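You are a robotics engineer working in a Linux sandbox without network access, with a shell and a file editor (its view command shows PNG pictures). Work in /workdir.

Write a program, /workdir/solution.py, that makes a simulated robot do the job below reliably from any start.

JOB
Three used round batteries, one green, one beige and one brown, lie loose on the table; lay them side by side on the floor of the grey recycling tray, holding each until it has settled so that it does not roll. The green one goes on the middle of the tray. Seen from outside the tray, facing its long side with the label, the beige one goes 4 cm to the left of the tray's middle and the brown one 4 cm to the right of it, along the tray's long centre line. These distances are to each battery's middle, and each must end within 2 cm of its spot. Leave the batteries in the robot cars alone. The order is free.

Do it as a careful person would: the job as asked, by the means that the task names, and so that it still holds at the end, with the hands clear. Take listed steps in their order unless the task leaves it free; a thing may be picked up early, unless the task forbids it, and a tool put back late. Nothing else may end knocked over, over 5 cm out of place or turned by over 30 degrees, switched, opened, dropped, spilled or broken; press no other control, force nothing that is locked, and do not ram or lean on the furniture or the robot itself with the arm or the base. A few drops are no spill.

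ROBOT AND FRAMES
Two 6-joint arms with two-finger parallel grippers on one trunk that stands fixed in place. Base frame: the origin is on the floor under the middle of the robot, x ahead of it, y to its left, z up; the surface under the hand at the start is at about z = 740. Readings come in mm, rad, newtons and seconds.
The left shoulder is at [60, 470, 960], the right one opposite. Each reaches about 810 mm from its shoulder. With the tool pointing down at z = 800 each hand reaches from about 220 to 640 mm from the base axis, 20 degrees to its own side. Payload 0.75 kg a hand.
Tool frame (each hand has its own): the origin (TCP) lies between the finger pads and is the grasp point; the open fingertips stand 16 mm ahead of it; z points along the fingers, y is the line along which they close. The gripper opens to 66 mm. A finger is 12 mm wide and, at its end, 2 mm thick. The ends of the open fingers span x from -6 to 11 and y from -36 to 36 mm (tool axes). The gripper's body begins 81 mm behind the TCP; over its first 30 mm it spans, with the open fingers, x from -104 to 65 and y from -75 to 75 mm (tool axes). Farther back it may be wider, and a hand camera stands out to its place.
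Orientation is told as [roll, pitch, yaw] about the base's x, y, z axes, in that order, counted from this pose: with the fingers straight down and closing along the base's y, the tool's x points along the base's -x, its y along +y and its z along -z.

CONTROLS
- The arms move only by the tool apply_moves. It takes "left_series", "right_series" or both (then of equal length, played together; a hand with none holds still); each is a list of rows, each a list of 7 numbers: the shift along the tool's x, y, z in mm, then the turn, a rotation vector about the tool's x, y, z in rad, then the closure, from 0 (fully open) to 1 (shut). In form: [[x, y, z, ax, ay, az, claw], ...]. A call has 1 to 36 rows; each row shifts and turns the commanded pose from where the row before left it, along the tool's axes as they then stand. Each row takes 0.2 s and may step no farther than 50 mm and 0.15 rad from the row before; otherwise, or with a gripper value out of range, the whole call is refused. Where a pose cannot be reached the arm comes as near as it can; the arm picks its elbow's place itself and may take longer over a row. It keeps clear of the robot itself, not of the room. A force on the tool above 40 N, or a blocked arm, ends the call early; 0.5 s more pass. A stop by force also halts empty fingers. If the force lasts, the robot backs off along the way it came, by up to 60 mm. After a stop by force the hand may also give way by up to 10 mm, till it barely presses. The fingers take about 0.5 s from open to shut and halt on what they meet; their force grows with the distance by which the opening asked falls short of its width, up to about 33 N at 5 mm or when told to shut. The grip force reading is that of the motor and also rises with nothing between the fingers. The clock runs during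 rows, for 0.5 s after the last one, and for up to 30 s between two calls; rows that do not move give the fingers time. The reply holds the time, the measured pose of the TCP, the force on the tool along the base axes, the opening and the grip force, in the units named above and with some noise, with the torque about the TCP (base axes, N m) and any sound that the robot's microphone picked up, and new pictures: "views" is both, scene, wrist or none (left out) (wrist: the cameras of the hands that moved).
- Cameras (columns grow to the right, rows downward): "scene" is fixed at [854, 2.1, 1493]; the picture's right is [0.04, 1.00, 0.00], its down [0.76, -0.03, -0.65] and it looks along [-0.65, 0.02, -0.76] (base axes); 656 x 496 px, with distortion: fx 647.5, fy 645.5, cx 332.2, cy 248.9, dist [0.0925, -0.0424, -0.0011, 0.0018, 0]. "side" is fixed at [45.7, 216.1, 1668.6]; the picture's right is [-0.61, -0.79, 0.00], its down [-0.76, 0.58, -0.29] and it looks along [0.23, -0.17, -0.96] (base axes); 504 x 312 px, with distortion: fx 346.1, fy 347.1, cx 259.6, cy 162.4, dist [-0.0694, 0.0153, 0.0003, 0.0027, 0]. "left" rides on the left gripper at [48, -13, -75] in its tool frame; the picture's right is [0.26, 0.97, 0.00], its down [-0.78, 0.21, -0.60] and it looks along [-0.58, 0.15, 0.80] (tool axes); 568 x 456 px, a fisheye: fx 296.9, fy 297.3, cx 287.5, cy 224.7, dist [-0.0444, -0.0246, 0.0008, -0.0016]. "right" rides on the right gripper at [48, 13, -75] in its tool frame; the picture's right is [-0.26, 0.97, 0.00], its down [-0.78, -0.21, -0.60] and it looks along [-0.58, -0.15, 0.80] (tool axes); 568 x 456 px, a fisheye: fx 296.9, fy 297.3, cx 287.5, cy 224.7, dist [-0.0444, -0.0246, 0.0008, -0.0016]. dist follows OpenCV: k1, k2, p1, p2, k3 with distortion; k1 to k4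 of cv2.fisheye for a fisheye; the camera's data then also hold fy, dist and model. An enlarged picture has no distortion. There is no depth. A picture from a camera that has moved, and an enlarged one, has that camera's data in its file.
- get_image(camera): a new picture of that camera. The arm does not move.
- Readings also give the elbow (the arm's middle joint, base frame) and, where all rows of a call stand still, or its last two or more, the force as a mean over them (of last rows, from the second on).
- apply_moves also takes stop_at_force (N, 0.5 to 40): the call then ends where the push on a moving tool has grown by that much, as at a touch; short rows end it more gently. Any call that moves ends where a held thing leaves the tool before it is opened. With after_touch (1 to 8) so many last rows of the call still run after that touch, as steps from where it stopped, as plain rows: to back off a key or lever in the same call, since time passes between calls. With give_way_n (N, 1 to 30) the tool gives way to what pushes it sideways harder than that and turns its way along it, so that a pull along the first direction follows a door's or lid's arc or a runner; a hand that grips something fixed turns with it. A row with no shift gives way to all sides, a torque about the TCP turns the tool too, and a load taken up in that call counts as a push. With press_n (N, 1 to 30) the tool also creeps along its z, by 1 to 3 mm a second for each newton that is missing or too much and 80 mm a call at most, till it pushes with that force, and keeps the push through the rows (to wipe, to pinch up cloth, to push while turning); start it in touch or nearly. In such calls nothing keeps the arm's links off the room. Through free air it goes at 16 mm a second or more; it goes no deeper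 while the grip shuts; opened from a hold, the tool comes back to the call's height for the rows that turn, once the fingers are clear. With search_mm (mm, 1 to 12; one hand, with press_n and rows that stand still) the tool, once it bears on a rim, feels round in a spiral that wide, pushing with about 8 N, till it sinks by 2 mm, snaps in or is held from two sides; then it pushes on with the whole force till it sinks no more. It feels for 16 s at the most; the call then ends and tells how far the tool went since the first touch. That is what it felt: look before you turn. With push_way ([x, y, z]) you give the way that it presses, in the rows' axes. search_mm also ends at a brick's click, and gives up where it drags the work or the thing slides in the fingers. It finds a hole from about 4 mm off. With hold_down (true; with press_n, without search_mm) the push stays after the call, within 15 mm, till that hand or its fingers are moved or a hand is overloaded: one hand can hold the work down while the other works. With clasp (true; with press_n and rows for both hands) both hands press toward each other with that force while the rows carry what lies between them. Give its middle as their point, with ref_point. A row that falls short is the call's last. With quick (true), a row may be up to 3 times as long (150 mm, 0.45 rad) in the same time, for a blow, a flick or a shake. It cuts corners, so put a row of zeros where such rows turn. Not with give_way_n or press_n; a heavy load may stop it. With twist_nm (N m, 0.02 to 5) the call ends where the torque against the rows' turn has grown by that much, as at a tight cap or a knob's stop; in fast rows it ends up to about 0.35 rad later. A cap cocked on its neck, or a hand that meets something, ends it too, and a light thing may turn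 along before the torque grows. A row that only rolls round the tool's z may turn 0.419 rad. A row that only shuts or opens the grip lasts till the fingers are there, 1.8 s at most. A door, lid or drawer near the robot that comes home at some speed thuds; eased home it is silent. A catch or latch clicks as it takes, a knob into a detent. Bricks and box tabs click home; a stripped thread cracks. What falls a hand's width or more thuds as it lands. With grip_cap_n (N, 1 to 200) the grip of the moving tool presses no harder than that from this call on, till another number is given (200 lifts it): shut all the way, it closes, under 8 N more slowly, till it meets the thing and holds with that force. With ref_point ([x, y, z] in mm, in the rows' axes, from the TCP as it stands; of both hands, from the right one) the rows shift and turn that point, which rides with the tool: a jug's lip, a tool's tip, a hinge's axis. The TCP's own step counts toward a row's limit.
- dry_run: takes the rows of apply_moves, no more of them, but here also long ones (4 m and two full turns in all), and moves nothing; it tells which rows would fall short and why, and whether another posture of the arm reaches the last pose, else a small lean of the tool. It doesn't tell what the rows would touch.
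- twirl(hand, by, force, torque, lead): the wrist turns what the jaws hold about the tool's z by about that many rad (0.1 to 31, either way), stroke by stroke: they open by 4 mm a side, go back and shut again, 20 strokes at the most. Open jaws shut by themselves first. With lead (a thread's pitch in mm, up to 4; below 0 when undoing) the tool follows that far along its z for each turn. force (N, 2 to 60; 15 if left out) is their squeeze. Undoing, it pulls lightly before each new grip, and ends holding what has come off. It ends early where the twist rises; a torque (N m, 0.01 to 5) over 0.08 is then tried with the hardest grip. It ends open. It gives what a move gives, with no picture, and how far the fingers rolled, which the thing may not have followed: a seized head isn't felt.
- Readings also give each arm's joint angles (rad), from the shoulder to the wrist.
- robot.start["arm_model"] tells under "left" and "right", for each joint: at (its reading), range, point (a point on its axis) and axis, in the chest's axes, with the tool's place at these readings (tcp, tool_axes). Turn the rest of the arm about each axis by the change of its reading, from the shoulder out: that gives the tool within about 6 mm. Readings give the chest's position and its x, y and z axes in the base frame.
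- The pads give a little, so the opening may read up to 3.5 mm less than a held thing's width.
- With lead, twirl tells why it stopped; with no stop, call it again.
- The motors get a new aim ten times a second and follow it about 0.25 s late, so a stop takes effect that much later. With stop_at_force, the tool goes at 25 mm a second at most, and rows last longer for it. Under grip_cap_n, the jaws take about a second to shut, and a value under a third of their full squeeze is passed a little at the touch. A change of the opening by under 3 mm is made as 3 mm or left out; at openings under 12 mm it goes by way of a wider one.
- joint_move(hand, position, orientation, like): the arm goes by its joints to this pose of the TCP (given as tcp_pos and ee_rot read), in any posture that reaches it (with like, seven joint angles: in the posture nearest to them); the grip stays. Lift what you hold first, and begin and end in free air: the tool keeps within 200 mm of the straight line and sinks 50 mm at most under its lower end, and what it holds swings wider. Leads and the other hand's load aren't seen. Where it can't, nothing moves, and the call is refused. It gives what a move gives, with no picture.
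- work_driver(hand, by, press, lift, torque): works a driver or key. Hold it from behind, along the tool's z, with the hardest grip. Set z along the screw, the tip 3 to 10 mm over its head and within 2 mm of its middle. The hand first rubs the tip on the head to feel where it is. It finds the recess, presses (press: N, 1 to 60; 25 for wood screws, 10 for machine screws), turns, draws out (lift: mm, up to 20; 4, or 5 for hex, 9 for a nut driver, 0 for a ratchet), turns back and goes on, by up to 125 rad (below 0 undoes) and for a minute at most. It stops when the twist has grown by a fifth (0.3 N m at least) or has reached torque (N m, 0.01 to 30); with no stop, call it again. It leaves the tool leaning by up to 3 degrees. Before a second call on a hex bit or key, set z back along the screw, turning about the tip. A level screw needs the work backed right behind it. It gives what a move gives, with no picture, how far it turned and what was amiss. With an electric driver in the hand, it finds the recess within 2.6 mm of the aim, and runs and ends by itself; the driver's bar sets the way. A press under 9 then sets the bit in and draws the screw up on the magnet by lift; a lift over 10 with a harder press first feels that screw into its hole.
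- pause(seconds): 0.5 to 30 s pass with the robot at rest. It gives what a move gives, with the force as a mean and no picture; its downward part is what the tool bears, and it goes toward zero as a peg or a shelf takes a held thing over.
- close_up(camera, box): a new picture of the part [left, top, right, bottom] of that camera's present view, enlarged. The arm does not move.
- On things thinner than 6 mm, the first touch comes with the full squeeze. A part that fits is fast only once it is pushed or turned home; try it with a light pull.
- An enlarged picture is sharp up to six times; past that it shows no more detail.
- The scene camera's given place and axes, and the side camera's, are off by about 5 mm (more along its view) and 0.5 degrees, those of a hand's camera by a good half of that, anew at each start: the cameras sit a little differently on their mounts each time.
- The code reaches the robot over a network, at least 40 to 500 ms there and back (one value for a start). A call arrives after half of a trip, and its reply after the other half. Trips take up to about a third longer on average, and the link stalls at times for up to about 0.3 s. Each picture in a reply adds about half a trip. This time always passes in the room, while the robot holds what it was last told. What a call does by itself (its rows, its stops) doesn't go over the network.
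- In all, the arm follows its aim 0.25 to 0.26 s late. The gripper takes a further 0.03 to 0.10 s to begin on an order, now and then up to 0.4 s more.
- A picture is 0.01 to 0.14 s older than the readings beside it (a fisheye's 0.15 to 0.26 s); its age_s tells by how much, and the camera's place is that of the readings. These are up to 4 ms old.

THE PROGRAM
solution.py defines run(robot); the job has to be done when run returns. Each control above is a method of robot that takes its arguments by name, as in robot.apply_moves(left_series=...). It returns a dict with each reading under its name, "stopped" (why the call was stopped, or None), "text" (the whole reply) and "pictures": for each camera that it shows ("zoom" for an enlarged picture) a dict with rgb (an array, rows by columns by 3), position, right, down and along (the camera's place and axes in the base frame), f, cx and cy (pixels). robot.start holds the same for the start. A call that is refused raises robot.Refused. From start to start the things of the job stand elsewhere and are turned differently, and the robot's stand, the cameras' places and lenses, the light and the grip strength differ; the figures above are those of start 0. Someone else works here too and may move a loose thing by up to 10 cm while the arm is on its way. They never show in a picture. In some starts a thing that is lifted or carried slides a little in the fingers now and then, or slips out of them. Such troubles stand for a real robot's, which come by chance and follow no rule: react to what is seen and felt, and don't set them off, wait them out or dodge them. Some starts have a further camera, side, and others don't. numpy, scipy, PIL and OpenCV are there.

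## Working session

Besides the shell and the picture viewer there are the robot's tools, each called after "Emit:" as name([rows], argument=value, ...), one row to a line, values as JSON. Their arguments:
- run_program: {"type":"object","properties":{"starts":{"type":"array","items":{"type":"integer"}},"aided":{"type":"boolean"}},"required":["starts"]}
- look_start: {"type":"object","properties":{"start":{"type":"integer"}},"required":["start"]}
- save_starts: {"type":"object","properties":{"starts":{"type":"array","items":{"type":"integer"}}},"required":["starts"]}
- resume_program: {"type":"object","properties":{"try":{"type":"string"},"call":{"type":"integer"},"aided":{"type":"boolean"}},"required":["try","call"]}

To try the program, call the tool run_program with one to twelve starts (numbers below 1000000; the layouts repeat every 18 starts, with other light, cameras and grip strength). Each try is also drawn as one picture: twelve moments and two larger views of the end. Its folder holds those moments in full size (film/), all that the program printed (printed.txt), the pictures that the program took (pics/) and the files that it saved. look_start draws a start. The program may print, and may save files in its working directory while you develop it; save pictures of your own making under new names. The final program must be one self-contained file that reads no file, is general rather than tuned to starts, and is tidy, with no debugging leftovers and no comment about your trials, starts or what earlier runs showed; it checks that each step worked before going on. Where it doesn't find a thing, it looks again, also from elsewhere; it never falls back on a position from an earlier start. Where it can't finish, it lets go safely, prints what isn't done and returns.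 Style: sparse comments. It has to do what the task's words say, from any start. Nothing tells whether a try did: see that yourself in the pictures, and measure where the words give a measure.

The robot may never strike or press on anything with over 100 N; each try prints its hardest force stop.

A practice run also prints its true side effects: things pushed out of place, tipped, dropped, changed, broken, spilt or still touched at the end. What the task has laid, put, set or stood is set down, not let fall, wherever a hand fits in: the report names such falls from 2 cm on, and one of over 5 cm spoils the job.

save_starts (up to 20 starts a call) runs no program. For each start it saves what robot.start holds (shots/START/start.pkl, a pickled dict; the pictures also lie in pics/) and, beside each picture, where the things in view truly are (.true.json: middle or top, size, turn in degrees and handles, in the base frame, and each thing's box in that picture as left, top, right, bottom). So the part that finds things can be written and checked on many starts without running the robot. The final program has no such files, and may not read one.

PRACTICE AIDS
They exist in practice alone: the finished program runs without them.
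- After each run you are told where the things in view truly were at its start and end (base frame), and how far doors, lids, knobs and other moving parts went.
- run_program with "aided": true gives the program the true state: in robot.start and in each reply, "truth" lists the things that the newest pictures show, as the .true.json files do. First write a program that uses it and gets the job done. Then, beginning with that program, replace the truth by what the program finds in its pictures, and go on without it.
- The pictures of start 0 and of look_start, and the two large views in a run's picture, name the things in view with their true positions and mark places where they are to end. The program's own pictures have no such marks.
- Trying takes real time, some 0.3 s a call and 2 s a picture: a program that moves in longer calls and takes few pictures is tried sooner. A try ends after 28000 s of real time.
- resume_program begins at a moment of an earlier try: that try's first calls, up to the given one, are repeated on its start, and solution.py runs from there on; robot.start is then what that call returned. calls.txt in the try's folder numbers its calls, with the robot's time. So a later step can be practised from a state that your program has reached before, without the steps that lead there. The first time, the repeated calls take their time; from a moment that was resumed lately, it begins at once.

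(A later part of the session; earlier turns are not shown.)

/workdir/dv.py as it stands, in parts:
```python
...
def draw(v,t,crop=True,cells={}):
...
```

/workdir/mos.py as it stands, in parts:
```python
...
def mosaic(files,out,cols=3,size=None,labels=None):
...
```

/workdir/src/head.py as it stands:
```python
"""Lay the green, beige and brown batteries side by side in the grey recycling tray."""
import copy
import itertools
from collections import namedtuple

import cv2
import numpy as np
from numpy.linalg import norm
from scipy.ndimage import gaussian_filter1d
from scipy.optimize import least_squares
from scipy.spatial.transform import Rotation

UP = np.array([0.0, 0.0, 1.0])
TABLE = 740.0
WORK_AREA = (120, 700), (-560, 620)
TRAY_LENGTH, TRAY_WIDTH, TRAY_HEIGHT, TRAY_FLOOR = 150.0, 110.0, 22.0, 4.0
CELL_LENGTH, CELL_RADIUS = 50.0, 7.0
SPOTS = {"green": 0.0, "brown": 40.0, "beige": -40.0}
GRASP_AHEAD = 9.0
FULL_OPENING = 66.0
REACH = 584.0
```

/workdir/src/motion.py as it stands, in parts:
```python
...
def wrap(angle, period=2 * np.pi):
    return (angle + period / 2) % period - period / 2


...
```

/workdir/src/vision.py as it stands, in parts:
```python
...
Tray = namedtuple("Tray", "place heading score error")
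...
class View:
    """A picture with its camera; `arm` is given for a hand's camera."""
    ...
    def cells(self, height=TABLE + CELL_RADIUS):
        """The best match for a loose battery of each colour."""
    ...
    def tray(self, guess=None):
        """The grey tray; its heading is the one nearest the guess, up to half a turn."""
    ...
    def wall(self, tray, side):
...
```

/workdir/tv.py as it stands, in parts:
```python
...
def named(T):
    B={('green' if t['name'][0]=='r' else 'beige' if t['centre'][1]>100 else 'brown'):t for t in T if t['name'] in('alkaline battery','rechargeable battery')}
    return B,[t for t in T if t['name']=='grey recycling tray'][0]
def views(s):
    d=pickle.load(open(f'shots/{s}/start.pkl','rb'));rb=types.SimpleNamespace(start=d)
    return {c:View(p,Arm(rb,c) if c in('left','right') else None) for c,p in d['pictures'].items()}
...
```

```bash
cd /workdir && cat src/vision.py
```

```text
# ---------------------------------------------------------------- pictures

Cell = namedtuple("Cell", "place heading score")
Tray = namedtuple("Tray", "place heading score error")

# Hue (degrees), hue tolerance, and least and greatest saturation of each sleeve against the table.
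SLEEVES = {"green": (-145, 30, 0.2, 2.0), "brown": (-36, 19, 0.1, 0.62), "beige": (-86, 26, 0.065, 0.34)}
# Cross-sections of a finger: tool z, least and greatest x, thickness.
FINGER = [(17, -6, 6, 3), (-35, -14, 17, 18), (-35, -14, 20, 26), (-68, -14, 26, 34)]


def grid(x_range, y_range, z, pitch):
    x, y = np.meshgrid(np.arange(*x_range, pitch), np.arange(*y_range, pitch), indexing="ij")
    return np.dstack([x, y, np.full_like(x, z)]).astype(float)


def blur(image, sigma):
    return cv2.GaussianBlur(image.astype(np.float32), (0, 0), sigma)


def disc(radius):
    return cv2.getStructuringElement(cv2.MORPH_ELLIPSE, (2 * radius + 1,) * 2)


class View:
    """A picture with its camera; `arm` is given for a hand's camera."""

    def __init__(self, picture, arm=None):
        self.lens, self.arm = picture, arm
        self.origin = np.array(picture["position"], float)
        self.axes = np.array([picture[key] for key in ("right", "down", "along")], float)
        self.pivot = self.origin if arm is None else arm.place
        self.rgb = blur(picture["rgb"], 0.7)
        self.clear = np.ones(self.rgb.shape[:2], np.float32)
        if arm is not None:
            self.hide_fingers(arm)
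        colours, clear = self.sample(grid(*WORK_AREA, TABLE, 6))
        colours = colours[clear] if clear.sum() > 50 else self.rgb.reshape(-1, 3)
        bright = colours[:, 1] >= 0.75 * np.percentile(colours[:, 1], 90)
        self.white = np.maximum(np.median(colours[bright], axis=0), 20)
        unclipped = bright & (colours.max(axis=1) < 250)
        if unclipped.sum() > 30:
            self.white = self.white[1] * np.median((colours[unclipped] + 1) / (colours[unclipped, 1:2] + 1), axis=0)

    def hide_fingers(self, arm):
        hidden = np.zeros(self.clear.shape, np.uint8)
        for side, part in itertools.product((1, -1), (FINGER[:2], FINGER[2:])):
            corners = [[x, side * (arm.gap / 2 + y), z - GRASP_AHEAD]
                       for z, back, front, thick in part for x in (back, front) for y in (0, thick)]
            pixels = self.project(arm.place + np.array(corners) @ arm.axes.T)[0]
            cv2.fillConvexPoly(hidden, cv2.convexHull(pixels.astype(np.int32)), 1)
        dark = self.rgb.max(axis=2) < 0.45 * np.percentile(self.rgb.max(axis=2), 90)
        hidden = cv2.erode(hidden, disc(14)) | (cv2.dilate(hidden, disc(14)) & dark)
        self.clear = 1 - cv2.dilate(hidden, disc(2)).astype(np.float32)

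    def corrected(self, error):
        """This view with its camera leant about the base's x and y and raised."""
        view, spin = copy.copy(self), turn([*error[:2], 0])
        view.origin = self.pivot + spin @ (self.origin - self.pivot) + error[2] * UP
        view.axes = self.axes @ spin.T
        return view

    def project(self, points):
        x, y, z = np.moveaxis((points - self.origin) @ self.axes.T, -1, 0)
        k = np.r_[self.lens["dist"], 0] if self.lens.get("dist") is not None else np.zeros(5)
        radius = np.hypot(x, y) + 1e-9
        angle = np.arctan2(radius, z)
        if self.lens.get("model") == "fisheye":
            scale = angle * np.polyval([k[3], k[2], k[1], k[0], 1], angle ** 2) / radius
            x, y, ahead = x * scale, y * scale, angle < 1.03
        else:
            x, y, ahead = x / np.maximum(z, 1), y / np.maximum(z, 1), angle < 0.85
            r2 = x * x + y * y
            scale = np.polyval([k[4], k[1], k[0], 1], r2)
            x, y = (x * scale + 2 * k[2] * x * y + k[3] * (r2 + 2 * x * x),
                    y * scale + 2 * k[3] * x * y + k[2] * (r2 + 2 * y * y))
        pixels = [self.lens["f"] * x + self.lens["cx"], self.lens.get("fy", self.lens["f"]) * y + self.lens["cy"]]
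        return np.clip(np.stack(pixels, -1), -5000, 5000).astype(np.float32), ahead

    def sample(self, points):
        """Colours at a 2-D array of points, and which of them the camera can see."""
        pixels, ahead = self.project(points)
        clear = cv2.remap(self.clear, pixels, None, cv2.INTER_LINEAR) > 0.99
        return cv2.remap(self.rgb, pixels, None, cv2.INTER_LINEAR, borderMode=cv2.BORDER_REPLICATE), clear & ahead

    def tones(self, points, sigma=1.0):
        """Brightness and colour (red and blue against green) relative to the table's."""
        colours, clear = self.sample(points)
        colours = blur(colours, sigma) / self.white
        logs = np.log(colours + 0.03)
        return colours[..., 1], logs[..., 0] - logs[..., 1], logs[..., 2] - logs[..., 1], clear

    def grain(self, place):
        """Millimetres to a pixel at this place."""
        return norm(place - self.origin) / self.lens["f"]

    def cells(self, height=TABLE + CELL_RADIUS):
        """The best match for a loose battery of each colour."""
        points = grid(*WORK_AREA, height, 1)
        light, red, blue, clear = self.tones(points, 1.2)
        saturation, hue = np.hypot(red, blue), np.degrees(np.arctan2(blue, red))
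        plain = (saturation < 0.1) & (light > 0.3)
        found = {}
        for name, (own_hue, spread, least, most) in SLEEVES.items():
            lit = light > 0.45 if name == "beige" else light > 0.09
            mask = (abs(wrap(hue - own_hue, 360)) < spread) & (saturation > least) & lit & clear
            mask = cv2.morphologyEx(mask.astype(np.uint8), cv2.MORPH_CLOSE, disc(3))
            count, labels, boxes, _ = cv2.connectedComponentsWithStats(cv2.morphologyEx(mask, cv2.MORPH_OPEN, disc(2)))
            for label in range(1, count):
                left, top, wide, high, area = boxes[label]
                if not 200 < area < 2200:
                    continue
                box = np.s_[max(top - 15, 0):top + high + 15, max(left - 15, 0):left + wide + 15]
                blob = (labels[box] == label).astype(np.uint8)
                if np.median(saturation[box][blob > 0]) > most:
                    continue
                ring = (cv2.dilate(blob, disc(12)) > cv2.dilate(blob, disc(5))) & clear[box]
                edge = cv2.dilate(blob, disc(3)) > blob
                cell = self.measure_cell(points[box][blob > 0])
                alone = np.clip((plain[box][ring].sum() / max(ring.sum(), 1) - 0.2) / 0.6, 0, 1)
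                score = cell.score * alone * clear[box][edge].mean() ** 2
                if score > max(0.15, found[name].score if name in found else 0):
                    found[name] = cell._replace(score=score)
        return found

    def measure_cell(self, points):
        place = points.mean(axis=0)
        spread, ways = np.linalg.eigh(np.cov(points[:, :2].T))
        width, length = np.sqrt(12 * spread)
        heading = np.arctan2(ways[1, 1], ways[0, 1])
        sight = self.origin - place
        slant = np.hypot(1, sight @ unit(heading + np.pi / 2) / sight[2])
        slack = 1 + 0.2 * self.grain(place) + 0.004 * norm(sight[:2]) * (self.arm is not None)
        misfit = np.array([(length - CELL_LENGTH) / 7, (width / slant - 2 * CELL_RADIUS) / 3.5]) / slack
        filled = min(len(points) / (0.92 * width * length), 1)
        return Cell(place, heading, np.exp(-0.5 * misfit @ misfit) * filled ** 3)

    def tray(self, guess=None):
        """The grey tray; its heading is the one nearest the guess, up to half a turn."""
        fits = [] if guess is None else [self.fit_tray(guess)]
        if not fits or fits[0].score < 0.7:
            for place in self.grey_patches():
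                rough = [self.fit_tray(Tray(place, heading, 0, np.zeros(3)), stages=(7,))
                         for heading in np.arange(4) * np.pi / 4]
                fits.append(self.fit_tray(max(rough, key=lambda fit: fit.score)))
        tray = max(fits, key=lambda fit: fit.score, default=None)
        if tray is None or tray.score < 0.45:
            return None
        near = 0 if guess is None else guess.heading
        return tray._replace(heading=near + wrap(tray.heading - near, np.pi))

    def grey_patches(self):
        points = grid(*WORK_AREA, TABLE + TRAY_HEIGHT / 2, 4)
        light, red, blue, clear = self.tones(points, 0.5)
        neutral = clear & (np.hypot(red + 0.02, blue - 0.02) < 0.07)
        grey, table = blur(neutral & (light > 0.33) & (light < 0.76), 8), blur(neutral & (light > 0.76), 22)
        match = grey ** 2 * np.minimum(table, 0.25)
        for _ in range(2):
            at = np.unravel_index(match.argmax(), match.shape)
            if match[at] > 0.01:
                yield np.r_[points[at][:2], TABLE]
            match[norm(points - points[at], axis=2) < 90] = 0

    def draw_tray(self, rays, fit, soft):
        """The brightness that a tray would give these rays, and how far it covers them."""
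        view = self.corrected(fit[3:6])
        frame = turn(UP * fit[2])
        origin, sights = (view.origin - [*fit[:2], TABLE]) @ frame, rays @ view.axes @ frame
        slopes = sights[..., :2] / np.minimum(sights[..., 2:], -1e-3)

        def outside(height, inset):
            past = abs(origin[:2] + slopes * (height - origin[2])) - [TRAY_LENGTH / 2 - 8.5 - inset, TRAY_WIDTH / 2 - 8.5 - inset]
            x, y = past[..., 0], past[..., 1]
            return np.hypot(np.maximum(x, 0), np.maximum(y, 0)) + np.minimum(np.maximum(x, y), 0) - 8

        def paint(below, distance, shade):
            return below + (shade - below) * (0.5 - 0.5 * np.tanh(distance / soft))

        rim, base, floor = outside(TRAY_HEIGHT, 0), outside(0, 4), outside(2, 6.5)
        body = np.minimum(np.minimum(rim, base), outside(TRAY_HEIGHT / 2, 2))
        light = paint(paint(1 - 0.4 * np.exp(-np.maximum(base, 0) / 8), body, 0.42), rim, 0.56)
        inner = paint(0.37, floor, 0.62 - 0.16 * np.exp(np.minimum(floor, 0) / 10))
        return paint(light, rim + 2.5, inner), body

    def fit_tray(self, guess, stages=(7, 3, 1.5)):
        """Fit the tray's place and heading together with the camera's error and the light."""
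        doubt = np.array([0.001, 0.001, 4, 0.3] if self.arm is None else [0.05, 0.05, 4, 0.3])
        fit = np.r_[guess.place[:2], guess.heading, 0, 0, 0, 0]
        nudges = np.diag([0.3, 0.3, 0.003, 0.001, 0.001, 0.3, 0.01])
        for pitch in stages:
            view = self.corrected(fit[3:6])
            points = grid((-110, 111), (-90, 91), TRAY_HEIGHT / 2, pitch) @ turn(UP * fit[2]).T + [*fit[:2], TABLE]
            light, red, blue, clear = view.tones(points, 0.6)
            usable = clear & (np.hypot(red + 0.015, blue - 0.015) < 0.085) & (light > 0.17)
            rays = (points - view.origin) @ view.axes.T
            soft = np.hypot(0.8 * pitch, self.grain(guess.place))

            def misses(fit):
                drawn = np.minimum(self.draw_tray(rays[usable], fit, soft)[0] * np.exp(fit[6]), 255 / self.white[1])
                return (drawn - light[usable]) / 0.08

            for _ in range(8):
                miss = misses(fit)
                slopes = np.array([(misses(fit + nudge) - miss) / nudge.sum() for nudge in nudges])
                weighted = slopes / (1 + miss ** 2 / pitch) ** 2 * (pitch / 12) ** 2
                prior = np.r_[1e-3, 1e-3, 1, doubt ** -2]
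                step = np.linalg.solve(weighted @ slopes.T + np.diag(prior), weighted @ miss + prior * np.r_[0, 0, 0, fit[3:]])
                fit = fit - step * min(1.3, 2 * pitch / (norm(step[:2]) + 1e-9))
        body = self.draw_tray(rays, fit, soft)[1]
        match = np.zeros(light.shape)
        match[usable] = np.exp(-0.5 * (misses(fit) / 1.3) ** 2)
        tray, border = clear & (body < 0), clear & (body > 0) & (body < 20)
        shown = min(tray.sum() / (body < 0).sum() / 0.45, 1) if tray.any() else 0
        score = shown * match[tray].sum() / (tray.sum() + 1) * min(match[border].sum() / (border.sum() + 1) / 0.6, 1)
        return Tray(np.r_[fit[:2], TABLE], fit[2], score * np.exp(-np.maximum(abs(fit[3:] / doubt) - 3, 0).sum()), fit[3:6])

    def wall(self, tray, side):
        view = self.corrected(tray.error)
        out = unit(tray.heading + side * np.pi / 2)
        middle = tray.place + out * (TRAY_WIDTH / 2 - 2.5)
        up, along = np.mgrid[28:-6:-0.5, -70:70:0.5]
        points = middle + along[..., None] * unit(tray.heading) * -side + up[..., None] * UP + (up[..., None] - 11) * out * 4 / 22
        sight = view.origin - middle - 11 * UP
        return view.sample(points), sight @ (out - UP * 4 / 22) / norm(sight) * TRAY_HEIGHT / self.grain(middle)
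```

```bash
cd /workdir && cat src/exp1.py; cat tv.py dv.py ov.py short.sh mos.py
```

```text
import pickle
np.set_printoptions(precision=1,suppress=True,linewidth=200)
LOG=[]
def plan(arm,a,ha,b,hb):
    best=None
    for fa,fb,pitch in itertools.product((0,np.pi),(0,np.pi),np.radians(np.arange(-20,21,2))):
        cost=(pitch/0.2)**2;out=[]
        for p,h in((a,ha+fa),(b,hb+fb)):
            for roll in np.radians([0,3,-3,6,-6,9,-9]):
                R=hand_axes(h,pitch,roll)
                if max(arm.stretch(p,R),arm.stretch(p+60*UP,R))<REACH and abs(arm.wrist_turn(p,R))<2.7: break
            else: break
            cost+=(roll/0.08)**2+(arm.wrist_turn(p,R)/2)**2; out.append(R)
        if len(out)==2 and(best is None or cost<best[0]): best=(cost,*out)
    return best
def run(robot):
    arms={s:Arm(robot,s) for s in('left','right')}
    def look(tag,cam):
        r=robot.get_image(camera=cam); LOG.append((tag,cam,r['pictures'][cam],r['truth'],{s:(a.place,a.axes,a.gap) for s,a in arms.items()})); return r['truth']
    def rep(tag,a): print(tag.ljust(10),a.side,'at',a.place,'err',a.place-a.aim[0],'rot',np.degrees(turn_vector(a.axes@a.aim[1].T)),'gap',a.gap,'lag',1000*a.lag[0],1000*a.lag[1])
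    T=robot.start['truth']
    cells=lambda T:[t for t in T if t['name'] in('alkaline battery','rechargeable battery')]
    near=lambda T,p:min(cells(T),key=lambda t:norm(t['centre']-p))
    tr=[t for t in T if t['name']=='grey recycling tray'][0]; c=np.array([*tr['centre'][:2],749.]); yaw=np.radians(tr['yaw'])
    B={('green' if t['name'][0]=='r' else 'beige' if t['centre'][1]>100 else 'brown'):(np.array(t['centre']),np.radians(t['yaw'])) for t in cells(T)}
    def park(a):
        if a.place[2]<830: a.move([*a.place[:2],850])
        a.move([330,a.sign*430,930],hand_axes(-a.sign*1.0)); rep('park',a)
    for a in arms.values(): park(a)
    look('survey','scene');look('survey','left');look('survey','right')
    for s in(1,-1):
        n=unit(yaw+s*np.pi/2);p=c+n*125+[0,0,60]
        a=min(arms.values(),key=lambda a:a.stretch(p,hand_axes(0)))
        h=yaw-s*np.pi/2
        if abs(a.wrist_turn(p,hand_axes(h)))>2.7: h=a.bearing(p)+np.sign(a.wrist_turn(p,hand_axes(h)))*2.7
        d=robot.dry_run(**{a.side+'_series':a.rows(a.line(a.command,(p,hand_axes(h)),np.linspace(.1,1,10)))[:36]}); print(s,p,d)
        if p[0]>240 and a.stretch(p,hand_axes(0))<REACH:
            a.move(p,hand_axes(h)); rep('label',a); look('label%d'%s,a.side); park(a)
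    def transfer(a,name,p,Ra,q,Rb):
        a.opening=36
        a.move(p+[0,0,65],Ra);rep('hover',a);t=near(look('hover '+name,a.side),p); p=np.array(t['centre'])
        a.move(p+[0,0,25]);rep('low',a);look('low '+name,a.side)
        a.move(p+[0,0,8],step=10);rep('pre',a)
        ok=a.feel_down(p[2]-15);rep('touch%d'%ok,a);a.relax();rep('relax',a);look('bottom '+name,a.side)
        a.grip(0,5);rep('shut',a);print('   truth',near(look('shut '+name,a.side),p))
        a.move(a.place+[0,0,45],Ra,step=12);rep('lift',a);print('   truth',near(look('lift '+name,a.side),a.place))
        a.move(q+[0,0,43],Rb);rep('over',a);print('   truth',near(look('over '+name,a.side),a.place))
        a.move(q+[0,0,10],step=10);rep('pre',a);print('   truth',near(look('in '+name,a.side),a.place))
        ok=a.feel_down(q[2]-15);rep('touch%d'%ok,a);a.relax();rep('relax',a);print('   truth',near(look('down '+name,a.side),a.place))
        a.grip(19,4);a.grip(26,5);rep('open',a);print('   truth',near(look('open '+name,a.side),a.place))
        p0=a.place
        a.move(a.place+[0,0,6],step=3);rep('up6',a)
        a.move(p0+[0,0,30],step=6);rep('up30',a)
        a.opening=66;a.move(p0+[0,0,90]);t=near(look('after '+name,a.side),q);print('   truth',t,'miss',t['centre']-q)
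        return np.array(t['centre']),np.radians(t['yaw'])
    for name in SPOTS:
        p,h=B[name];q=c+SPOTS[name]*unit(yaw)
        for _ in range(2):
            P=[(plan(a,p,h,q,yaw+np.pi/2),a) for a in arms.values()];P=[x for x in P if x[0]]
            if P:
                (cost,Ra,Rb),a=min(P,key=lambda x:x[0][0]);print('==',name,a.side,cost,np.degrees(split_axes(Ra)[0]),np.degrees(split_axes(Rb)[0]))
                transfer(a,name,p,Ra,q,Rb);park(a);look('done '+name,'scene');break
            a=arms['right'];m=np.array([c[0]-10,c[1]-150,747.]);m[1]=max(m[1],-40);cost,Ra,Rb=plan(a,p,h,m,np.pi/2);print('== relay',name,m,cost)
            p,h=transfer(a,name,p,Ra,m,Rb);park(a)
    pickle.dump(LOG,open('log.pkl','wb'))
import pickle,sys,time,types
exec(open('src/head.py').read()+open('src/motion.py').read()+open('src/vision.py').read())
from ov import truth
np.set_printoptions(precision=1,suppress=True,linewidth=200)
def named(T):
    B={('green' if t['name'][0]=='r' else 'beige' if t['centre'][1]>100 else 'brown'):t for t in T if t['name'] in('alkaline battery','rechargeable battery')}
    return B,[t for t in T if t['name']=='grey recycling tray'][0]
def views(s):
    d=pickle.load(open(f'shots/{s}/start.pkl','rb'));rb=types.SimpleNamespace(start=d)
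    return {c:View(p,Arm(rb,c) if c in('left','right') else None) for c,p in d['pictures'].items()}
def one(s):
    B,tr=named(truth(s));out=[]
    for c,v in views(s).items():
        f=v.cells();t=v.tray()
        for n in B:
            vis=v.sample(np.array([[B[n]['centre']]]))[1].all()
            if n in f: out.append((s,c,n,norm((f[n].place-B[n]['centre'])[:2]),np.degrees(wrap(f[n].heading-np.pi/2,np.pi)),f[n].score,f[n].place))
            elif vis: out.append((s,c,n,np.nan,np.nan,0,None))
        if t: out.append((s,c,'tray',norm((t.place-tr['centre'])[:2]),np.degrees(wrap(t.heading-np.radians(tr['yaw']),np.pi)),t.score,t.place))
        else: out.append((s,c,'tray',np.nan,np.nan,0,None))
    return out
if __name__=='__main__':
    from multiprocessing import Pool
    cv2.setNumThreads(1)
    t0=time.time();R=sum(Pool(2).map(one,range(int(sys.argv[1]),int(sys.argv[2]))),[]);print(time.time()-t0)
    for cams in(['scene'],['side'],['left','right']):
        for n in('green','brown','beige','tray'):
            r=[x for x in R if x[1] in cams and x[2]==n];e=np.array([x[3:6] for x in r]);ok=~np.isnan(e[:,0]);lim=30 if len(cams)==1 else 110
            print(cams,n,ok.sum(),'/',len(r),'err',np.percentile(e[ok,0],[50,90,100]),'yaw',np.percentile(abs(e[ok,1]),[50,90,100]),'score',100*np.percentile(e[ok,2],[0,10,50]),'miss',[x[0] for x in r if np.isnan(x[3])] if cams==['scene'] else '')
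            for x in r:
                if x[3]>lim or abs(x[4])>(15 if len(cams)==1 else 25): print('    BAD',x[:3],np.array(x[3:5]),round(x[5],2),x[6])
from tv import *
from mos import mosaic
def draw(v,t,crop=True,cells={}):
    im=np.ascontiguousarray(v.lens['rgb'][...,::-1]);im=cv2.resize(im,None,fx=2,fy=2,interpolation=cv2.INTER_CUBIC)
    w=v if t is None else v.corrected(t.error)
    for n,c in cells.items():
        u=w.project(c.place+np.linspace(-25,25,11)[:,None]*unit(c.heading))[0]*2+.5
        for a in u: cv2.circle(im,(int(a[0]),int(a[1])),2,(255,0,255),-1)
    if t is None: return cv2.resize(im,(500,400))
    P=np.array([[x,s*54.5,22] for x in range(-66,67,4) for s in(1,-1)]+[[s*74.5,y,22] for y in range(-46,47,4) for s in(1,-1)])
    u=w.project(t.place+P@turn(UP*t.heading).T)[0]*2+.5
    for a in u: cv2.circle(im,(int(round(a[0])),int(round(a[1]))),1 if crop else 2,(0,0,255),-1)
    if crop:
        l,tp=np.maximum(u.min(0)-50,0).astype(int);r,b=(u.max(0)+50).astype(int);im=im[tp:b,l:r]
    return cv2.resize(im,(500,400),interpolation=cv2.INTER_AREA) if im.size else np.zeros((400,500,3),np.uint8)
if __name__=='__main__':
    ims=[];lab=[]
    for a in sys.argv[1:]:
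        s,c=a.split(':');v=views(int(s))[c];t0=time.time();x=v.tray();B,tr=named(truth(int(s)))
        print(a,tr['centre'],tr['yaw'],list(v.grey_patches()),x and (x.place[:2],round(np.degrees(x.heading)),round(x.score,2),np.degrees(x.error[:2]),round(x.error[2])),round(time.time()-t0,2))
        ims.append(draw(v,x));lab.append(a)
    mosaic(ims,'/tmp/a.png',4,labels=lab)
import json,pickle,glob,sys,numpy as np,cv2
def truth(s):
    T={}
    for f in sorted(glob.glob(f'shots/{s}/pics/*.true.json')):
        for t in json.load(open(f))['things']:
            key=(t['name'],tuple(t.get('centre',t.get('top',[]))))
            T[key]=t
    return list(T.values())
if __name__=='__main__':
  for s in range(18):
    d=pickle.load(open(f'shots/{s}/start.pkl','rb'))
    print('==',s,list(d['pictures']),d['left_tcp_pos'],d['right_tcp_pos'],d['pictures']['scene']['position'],d['pictures']['scene']['along'],d['pictures']['scene']['rgb'].shape,d['pictures']['scene']['f'])
    for t in truth(s):
        if 'batter' in t['name'] and 'tester' not in t['name'] or t['name']=='grey recycling tray': print('   ',t['name'],t['centre'],t['size'],t['yaw'])
    print('     others',[(t['name'],t['centre'][:2]) for t in truth(s) if not('batter' in t['name'] and 'tester' not in t['name'] or 'tray' in t['name'])])
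  for k in range(3):
    ims=[]
    for s in range(6*k,6*k+6):
        im=cv2.imread(f'shots/{s}/pics/000_scene.png'); im=cv2.resize(im,(656,496)); cv2.putText(im,str(s),(10,30),0,1,(0,255,255),2); ims.append(im)
    cv2.imwrite(f'/tmp/m{k}.png',np.vstack([np.hstack(ims[:3]),np.hstack(ims[3:])]))
sed -E "s/'name': '[a-z ]+', //; s/'size': \[[^]]*\], //; s/ lag .*//; s/'//g" $1/printed.txt | cut -c1-${2:-170}
import cv2,numpy as np,sys
def mosaic(files,out,cols=3,size=None,labels=None):
    ims=[]
    for i,f in enumerate(files):
        im=cv2.imread(f) if isinstance(f,str) else f.copy()
        if im is None: im=np.zeros((100,100,3),np.uint8)
        if size is None: size=(im.shape[1],im.shape[0])
        im=cv2.resize(im,size,interpolation=cv2.INTER_AREA if im.shape[1]>size[0] else cv2.INTER_CUBIC)
        cv2.putText(im,str(labels[i]) if labels else (f[-28:] if isinstance(f,str) else str(i)),(5,18),0,0.55,(0,255,255),1); ims.append(im)
    while len(ims)%cols: ims.append(np.zeros_like(ims[0]))
    cv2.imwrite(out,np.vstack([np.hstack(ims[i:i+cols]) for i in range(0,len(ims),cols)]))
if __name__=='__main__':
    mosaic(sys.argv[3:],sys.argv[1],int(sys.argv[2]))
```

```bash
cd /workdir && ls runs runs/003_start0 && cat > lg.py <<'EOF'
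import pickle,sys,types
from dv import *
def load(run):
    return pickle.load(open(f'runs/{run}/log.pkl','rb'))
def mkview(e):
    tag,cam,pic,truth,arms=e
    arm=None
    if cam in arms:
        p,a,g=arms[cam];arm=types.SimpleNamespace(place=p,axes=a,gap=g,side=cam)
    return View(pic,arm)
if __name__=='__main__':
    L=load(sys.argv[1])
    for i,e in enumerate(L): print(i,e[0],e[1],e[4].get(e[1],[None])[0])
    idx=[int(x) for x in sys.argv[2:]] or range(len(L))
    mosaic([np.ascontiguousarray(L[i][2]['rgb'][...,::-1]) for i in idx],'/tmp/a.png',5,size=(380,305),labels=[f'{i} {L[i][0]}' for i in idx])
EOF
export OMP_NUM_THREADS=1 OPENBLAS_NUM_THREADS=1; python lg.py 003_start0 0 1 2 3 4 5 6 7 8 9 10 11 12 13 14 15 16 17 18 19
```

```text
runs:
002_start0
003_start0
004_start0
004_start9

runs/003_start0:
calls.txt
film
film.png
log.pkl
pics
printed.txt
solution.py
0 survey scene None
1 survey left [331.3 428.5 932.5]
2 survey right [ 329.  -428.1  934. ]
3 label1 left [255.5 102.6 807.5]
4 hover green right [ 394.1 -144.8  811.9]
5 low green right [ 395.2 -142.6  770.4]
6 bottom green right [ 394.3 -143.8  747.4]
7 shut green right [ 394.4 -143.7  747.5]
8 lift green right [ 396.2 -142.6  794.5]
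9 over green right [369.8  45.9 788.9]
10 in green right [370.6  47.9 761.4]
11 down green right [373.9  50.2 758.3]
12 open green right [374.3  50.  758.3]
13 after green right [375.9  49.8 849.4]
14 done green scene None
15 hover brown right [ 511.8 -189.7  813.4]
16 low brown right [ 450.6 -116.6  772.9]
17 bottom brown right [ 446.8 -118.2  747.4]
18 shut brown right [ 446.8 -118.1  747.4]
19 lift brown right [ 445.3 -118.9  790.1]
20 over brown right [360.6 -39.9 791.2]
21 in brown right [359.7 -40.5 757.3]
22 down brown right [360.4 -40.2 750. ]
23 open brown right [360.7 -40.4 749.4]
24 after brown right [361.9 -41.4 838.7]
25 hover brown left [383.9  50.7 816.7]
26 low brown left [382.2  51.6 777.2]
27 bottom brown left [383.1  50.  753.6]
28 shut brown left [383.5  50.  753.6]
29 lift brown left [383.1  52.3 791.1]
30 over brown left [385.7  82.9 790.3]
31 in brown left [386.   83.4 758.8]
32 down brown left [388.4  81.4 753.3]
33 open brown left [388.2  81.9 753.1]
34 after brown left [389.4  82.7 842.8]
35 done brown scene None
36 hover beige left [300.5 277.3 812.2]
37 low beige left [302.3 272.1 771.8]
38 bottom beige left [302.3 273.6 746.4]
39 shut beige left [300.9 273.  746.7]
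40 lift beige left [302.5 272.5 794.4]
41 over beige left [350.   11.9 788.7]
42 in beige left [352.   11.  758.8]
43 down beige left [354.3   8.1 753.9]
44 open beige left [354.6   8.  753.8]
45 after beige left [355.3   9.1 838.8]
46 done beige scene None
```

View /tmp/a.png

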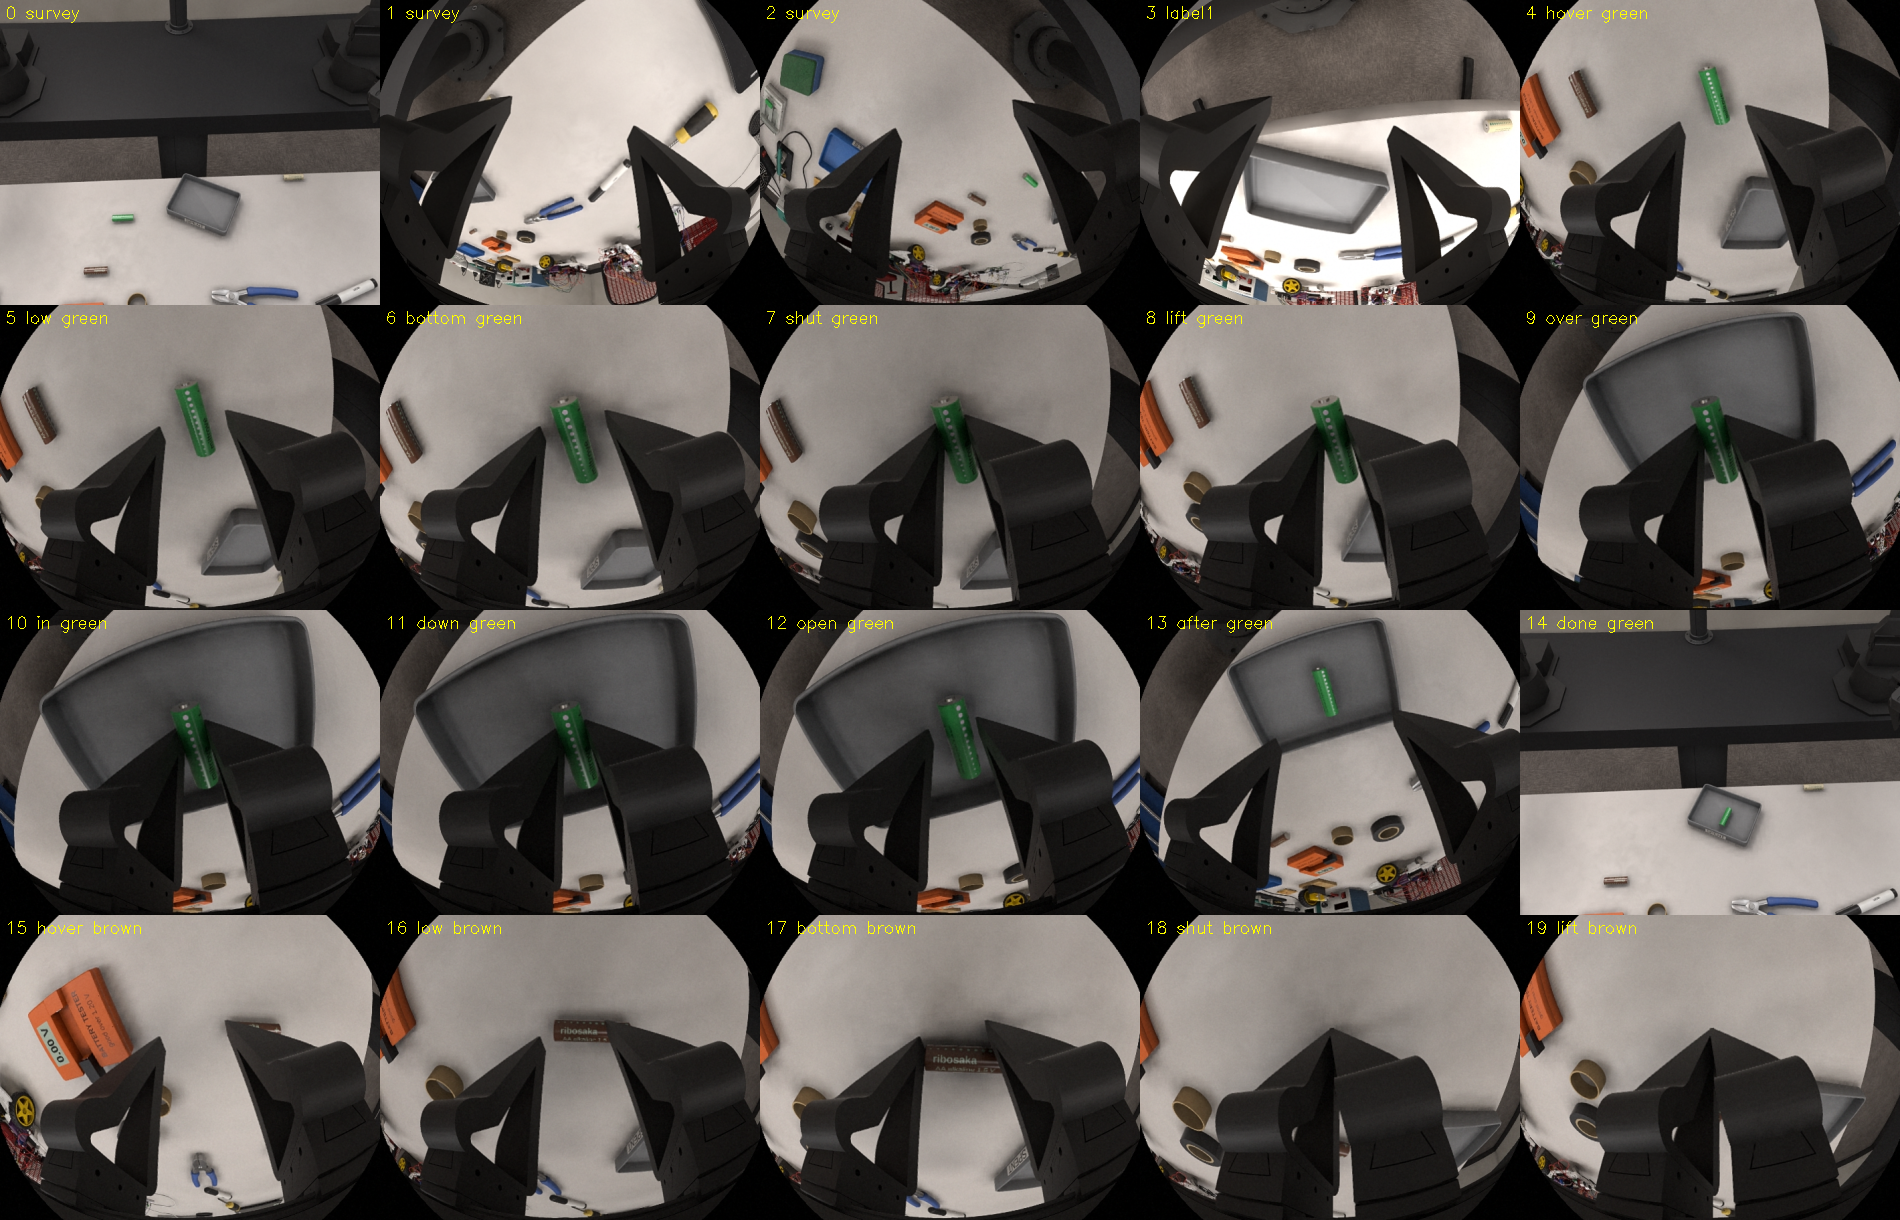

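```bash
cd /workdir && cat > t2.py <<'EOF'
from lg import *
L=load('003_start0')
ims=[];lab=[]
for i,e in enumerate(L):
    if e[1]=='scene' or e[0].split()[0] not in('hover','low','bottom','over','after','label1','in'):continue
    v=mkview(e);t0=time.time()
    intray=e[0].split()[0]=='after'
    f=v.cells(751 if intray else 747);t1=time.time()
    tr=[t for t in e[3] if t['name']=='grey recycling tray']
    t=None
    if tr and e[0].split()[0] in('over','after','label1','in'):
        t=v.tray(Tray(np.r_[tr[0]['centre'][:2],740]+[8,-8,0],np.radians(tr[0]['yaw']+3),1,np.zeros(3)))
    C=[x for x in e[3] if x['name'] in('alkaline battery','rechargeable battery')]
    s=''
    for n,c in f.items():
        x=min(C,key=lambda x:norm(x['centre']-c.place))
        s+=f" {n} {(c.place-x['centre'])[:2]} {np.degrees(wrap(c.heading-np.radians(x['yaw']),np.pi)):.0f} s{c.score:.2f}"
    if t: s+=f" | tray {(t.place-tr[0]['centre'])[:2]} {np.degrees(t.heading)-tr[0]['yaw']:.1f} s{t.score:.2f} {np.degrees(t.error[:2])} {t.error[2]:.1f}"
    print(i,e[0],v.white,s,round(t1-t0,2),round(time.time()-t1,2))
    ims.append(draw(v,t,False,f));lab.append(f'{i} {e[0]}')
mosaic(ims,'/tmp/a.png',5,size=(380,305),labels=lab)
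EOF
export OMP_NUM_THREADS=1 OPENBLAS_NUM_THREADS=1; python t2.py
```

```text
3 label1 [266.3 254.6 244.9]  beige [14.2 21.5] -6 s0.82 | tray [-0.5 12.7] -4.6 s0.77 [1.9 1.2] 8.4 0.12 0.15
4 hover green [178.5 170.1 163.5]  green [-2.   7.1] -0 s0.99 brown [-4.   9.2] 0 s0.92 beige [230.5 326.3] -8 s0.45 0.08 0.0
5 low green [171.3 163.2 156.7]  green [-2.2  6.7] 1 s1.00 brown [-5.   9.5] 0 s0.90 0.07 0.0
6 bottom green [181.1 172.2 165.4]  green [-2.   6.9] 0 s1.00 brown [-5.2 10.1] 1 s0.77 beige [-4.3 19.9] 12 s0.17 0.07 0.0
9 over green [171.4 162.8 156.2]  | tray [3.7 4. ] 1.2 s0.89 [ 1.9 -0.8] 4.0 0.11 0.11
10 in green [172.2 163.5 156.8]  | tray [3.1 2.3] 1.1 s0.81 [ 1.2 -0.2] 4.1 0.08 0.09
13 after green [168.6 160.3 154.3]  green [3.5 0.7] 0 s0.94 brown [ 0.1 14.9] 14 s0.23 | tray [6.1 3.4] 0.6 s0.85 [ 0.9 -1.5] 3.0 0.08 0.14
15 hover brown [191.6 182.5 175.4]  0.07 0.0
16 low brown [163.8 156.1 149.9]  beige [228.8 319.3] -4 s0.36 0.07 0.0
17 bottom brown [184.9 176.  169.1]  0.07 0.0
20 over brown [167.  158.9 152.7]  brown [-2.3  4.9] 2 s0.74 beige [ 86.6 -54.2] -90 s0.20 0.07 0.07
21 in brown [169.8 161.6 155.3]  brown [-0.4  2.3] -1 s0.32 0.07 0.06
24 after brown [181.7 173.1 166.5]  green [-2.5  4.1] 1 s0.98 brown [-4.1  2.8] -2 s0.65 beige [-3.6 -1.5] 3 s0.99 | tray [-3.6  4.4] 0.3 s0.76 [0.4 0.3] 1.9 0.07 0.15
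25 hover brown [217.9 207.1 198.6]  green [6.1 7. ] -1 s0.85 brown [2.6 4. ] -4 s0.25 0.07 0.0
26 low brown [216.7 205.8 197.4]  green [8.9 4.9] -1 s0.74 brown [0.8 4.1] 1 s0.23 0.07 0.0
27 bottom brown [208.4 197.8 189.6]  green [11.8  2.6] 1 s0.40 brown [-0.2  3.8] 4 s0.19 0.07 0.0
30 over brown [212.7 202.1 193.9]  | tray [1.9 7.2] -0.8 s0.89 [-1.  -1.8] 0.2 0.07 0.1
31 in brown [196.  186.3 178.8]  | tray [1.7 5.9] -0.7 s0.80 [-1.4 -1.7] -0.8 0.07 0.09
34 after brown [212.3 201.9 193.7]  green [2.2 8. ] -1 s0.91 brown [-5.6  9. ] -2 s0.85 | tray [ 3.4 11. ] -1.5 s0.84 [ 0.1 -2.2] 0.8 0.07 0.14
36 hover beige [214.5 203.3 194.5]  green [ 151.4 -501.9] -17 s0.62 beige [-1.8  5.1] -1 s0.99 0.07 0.0
37 low beige [245.3 232.7 222.6]  green [  33.  -506.4] -30 s0.63 beige [0.2 3. ] -2 s0.99 0.08 0.0
38 bottom beige [231.1 219.2 209.8]  green [-9. 10.] -22 s0.45 beige [ 2.4 -0.7] -3 s0.81 0.07 0.0
41 over beige [210.3 199.6 191.2]  green [ 8.5 12. ] 1 s0.46 | tray [3.3 7.2] -1.5 s0.71 [-1.5 -1.4] -2.2 0.07 0.1
42 in beige [232.4 220.6 211.3]  | tray [4.  5.4] -2.0 s0.55 [-2.2 -1.1] -1.3 0.07 0.21
45 after beige [235.8 223.8 214.6]  green [ 6.5 10.9] 1 s0.59 brown [-2.5  6.5] 0 s0.91 beige [4.  9.3] -0 s0.98 | tray [3.6 8.6] -1.9 s0.77 [-0.7 -1.1] -2.5 0.07 0.14
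```

View /tmp/a.png

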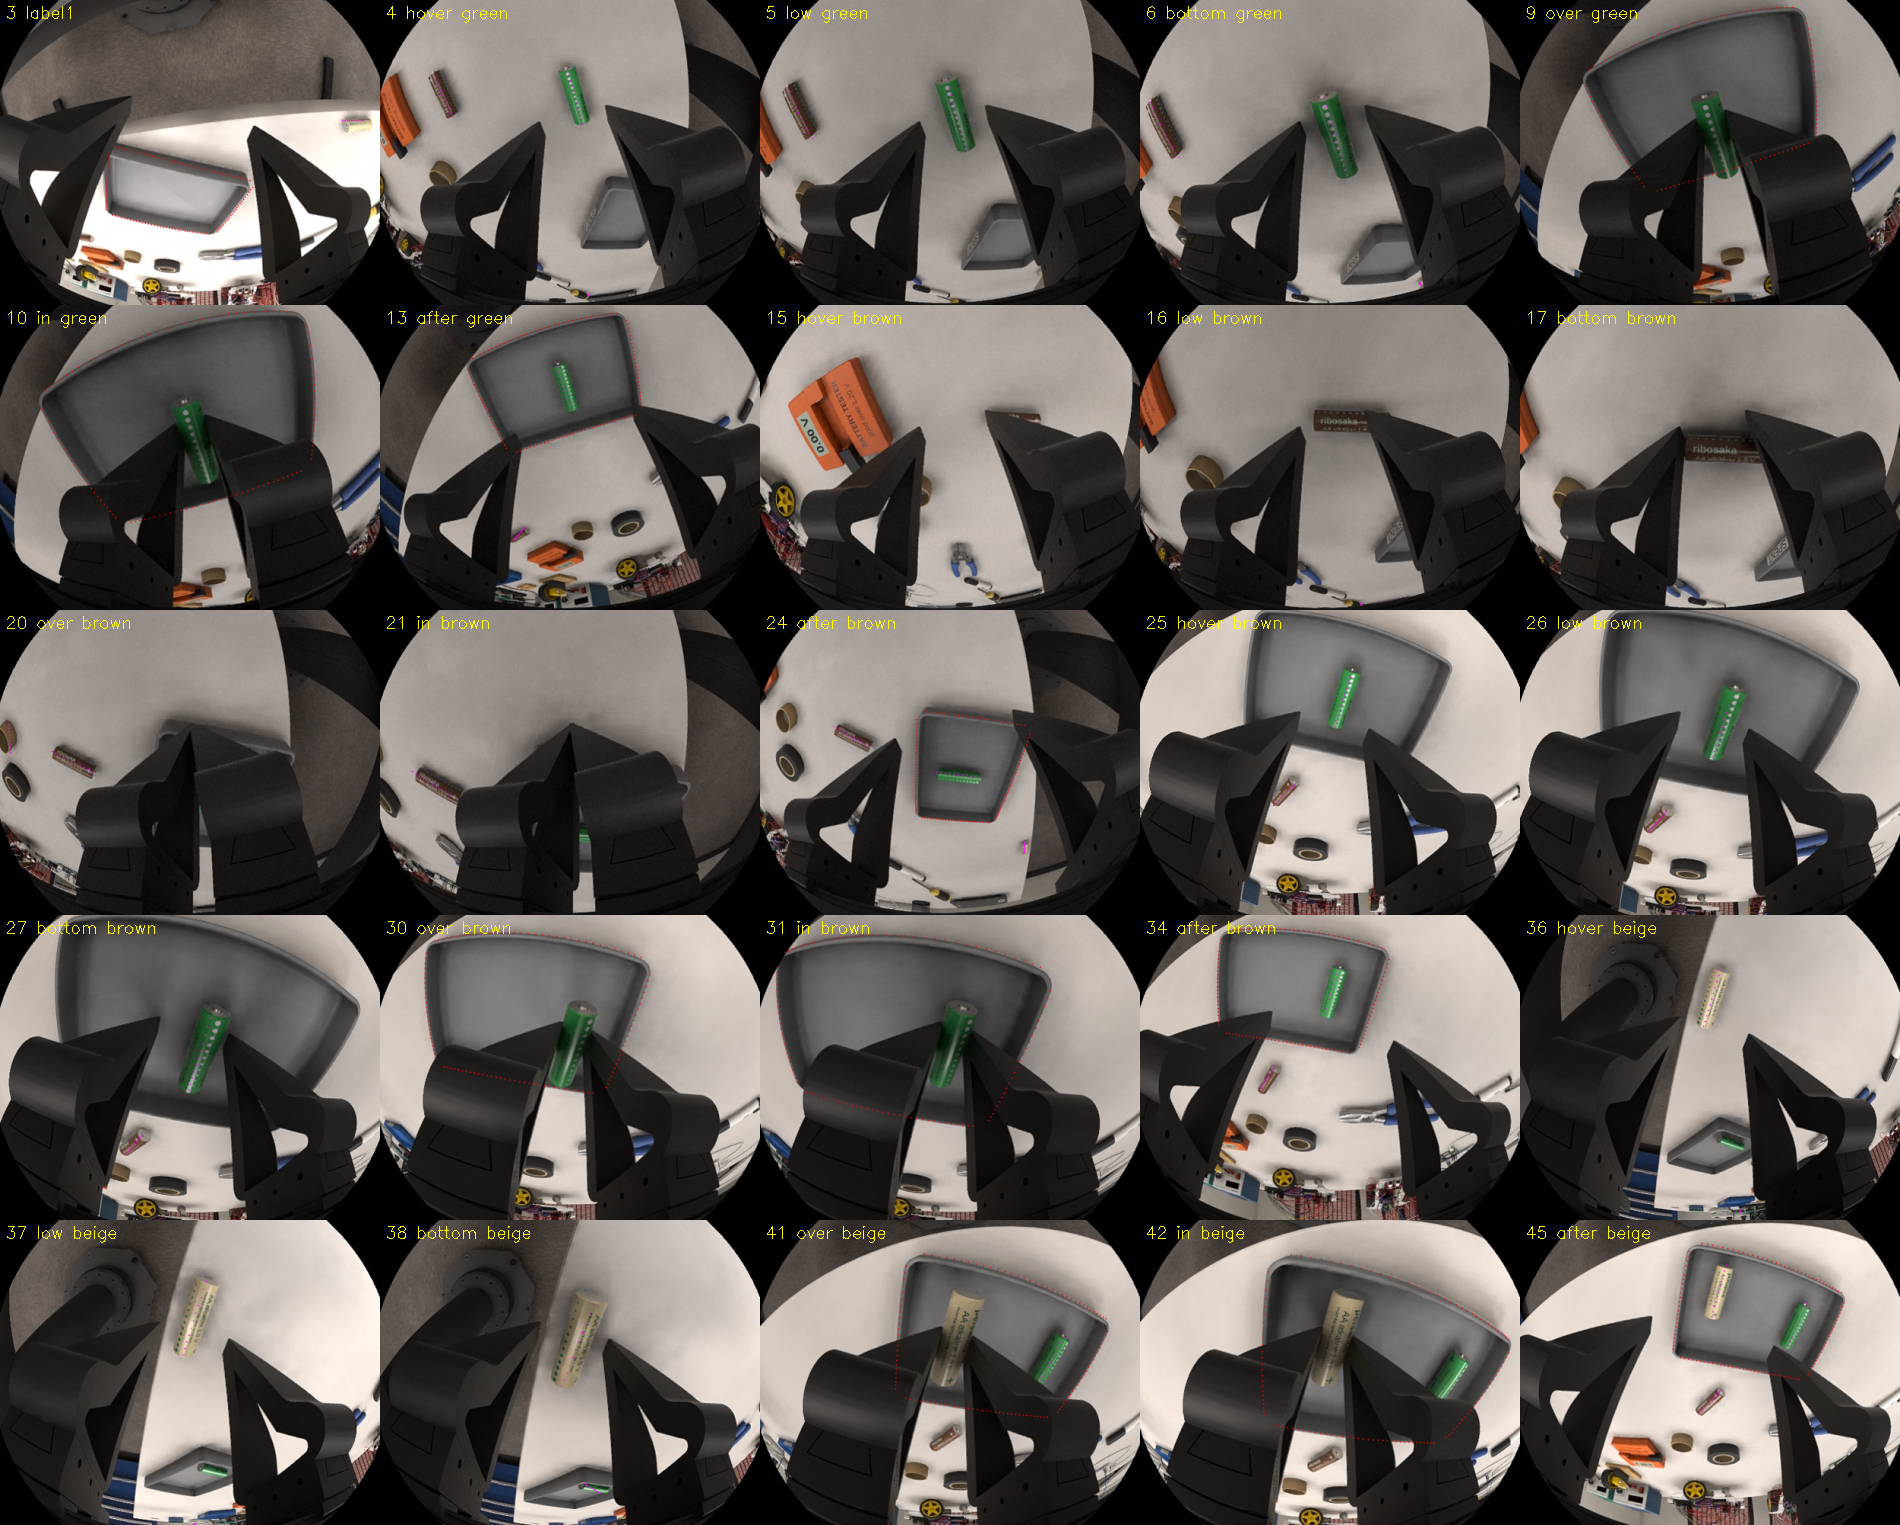

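```bash
cd /workdir && cat > cache.py <<'EOF'
from tv import *
def one(s):
    B,tr=named(truth(s));out={}
    for c,v in views(s).items():
        t=v.tray(Tray(np.r_[tr['centre'][:2],740.],np.radians(tr['yaw']),1,np.zeros(3)))
        out[c]=t and tuple(t)
    return out
if __name__=='__main__':
    from multiprocessing import Pool
    cv2.setNumThreads(1)
    pickle.dump(Pool(2).map(one,range(78)),open('/tmp/trays.pkl','wb'))
EOF
export OMP_NUM_THREADS=1 OPENBLAS_NUM_THREADS=1; time python cache.py; cat > t3.py <<'EOF'
from dv import *
T=pickle.load(open('/tmp/trays.pkl','rb'));ims=[];lab=[]
for s in range(int(sys.argv[1]),int(sys.argv[2])):
    for c,v in views(s).items():
        if T[s][c] is None: continue
        t=Tray(*T[s][c])
        for side in(-1,1):
            (im,clear),res=v.wall(t,side)
            if res>1.5 and clear[20:50,90:190].mean()>.5:
                im=np.clip(im/v.white*230,0,255).astype(np.uint8)[...,::-1].copy()
                ims.append(im);lab.append(f"{s} {c} {'L' if side<0 else '-'} {res:.1f} {t.score:.2f}")
mosaic([np.vstack([np.zeros((22,280,3),np.uint8),i]) for i in ims],'/tmp/a.png',7,labels=lab);print(len(ims))
EOF
python t3.py 0 45
```

```text
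54
real	0m33.878s
user	1m4.614s
sys	0m0.468s
```

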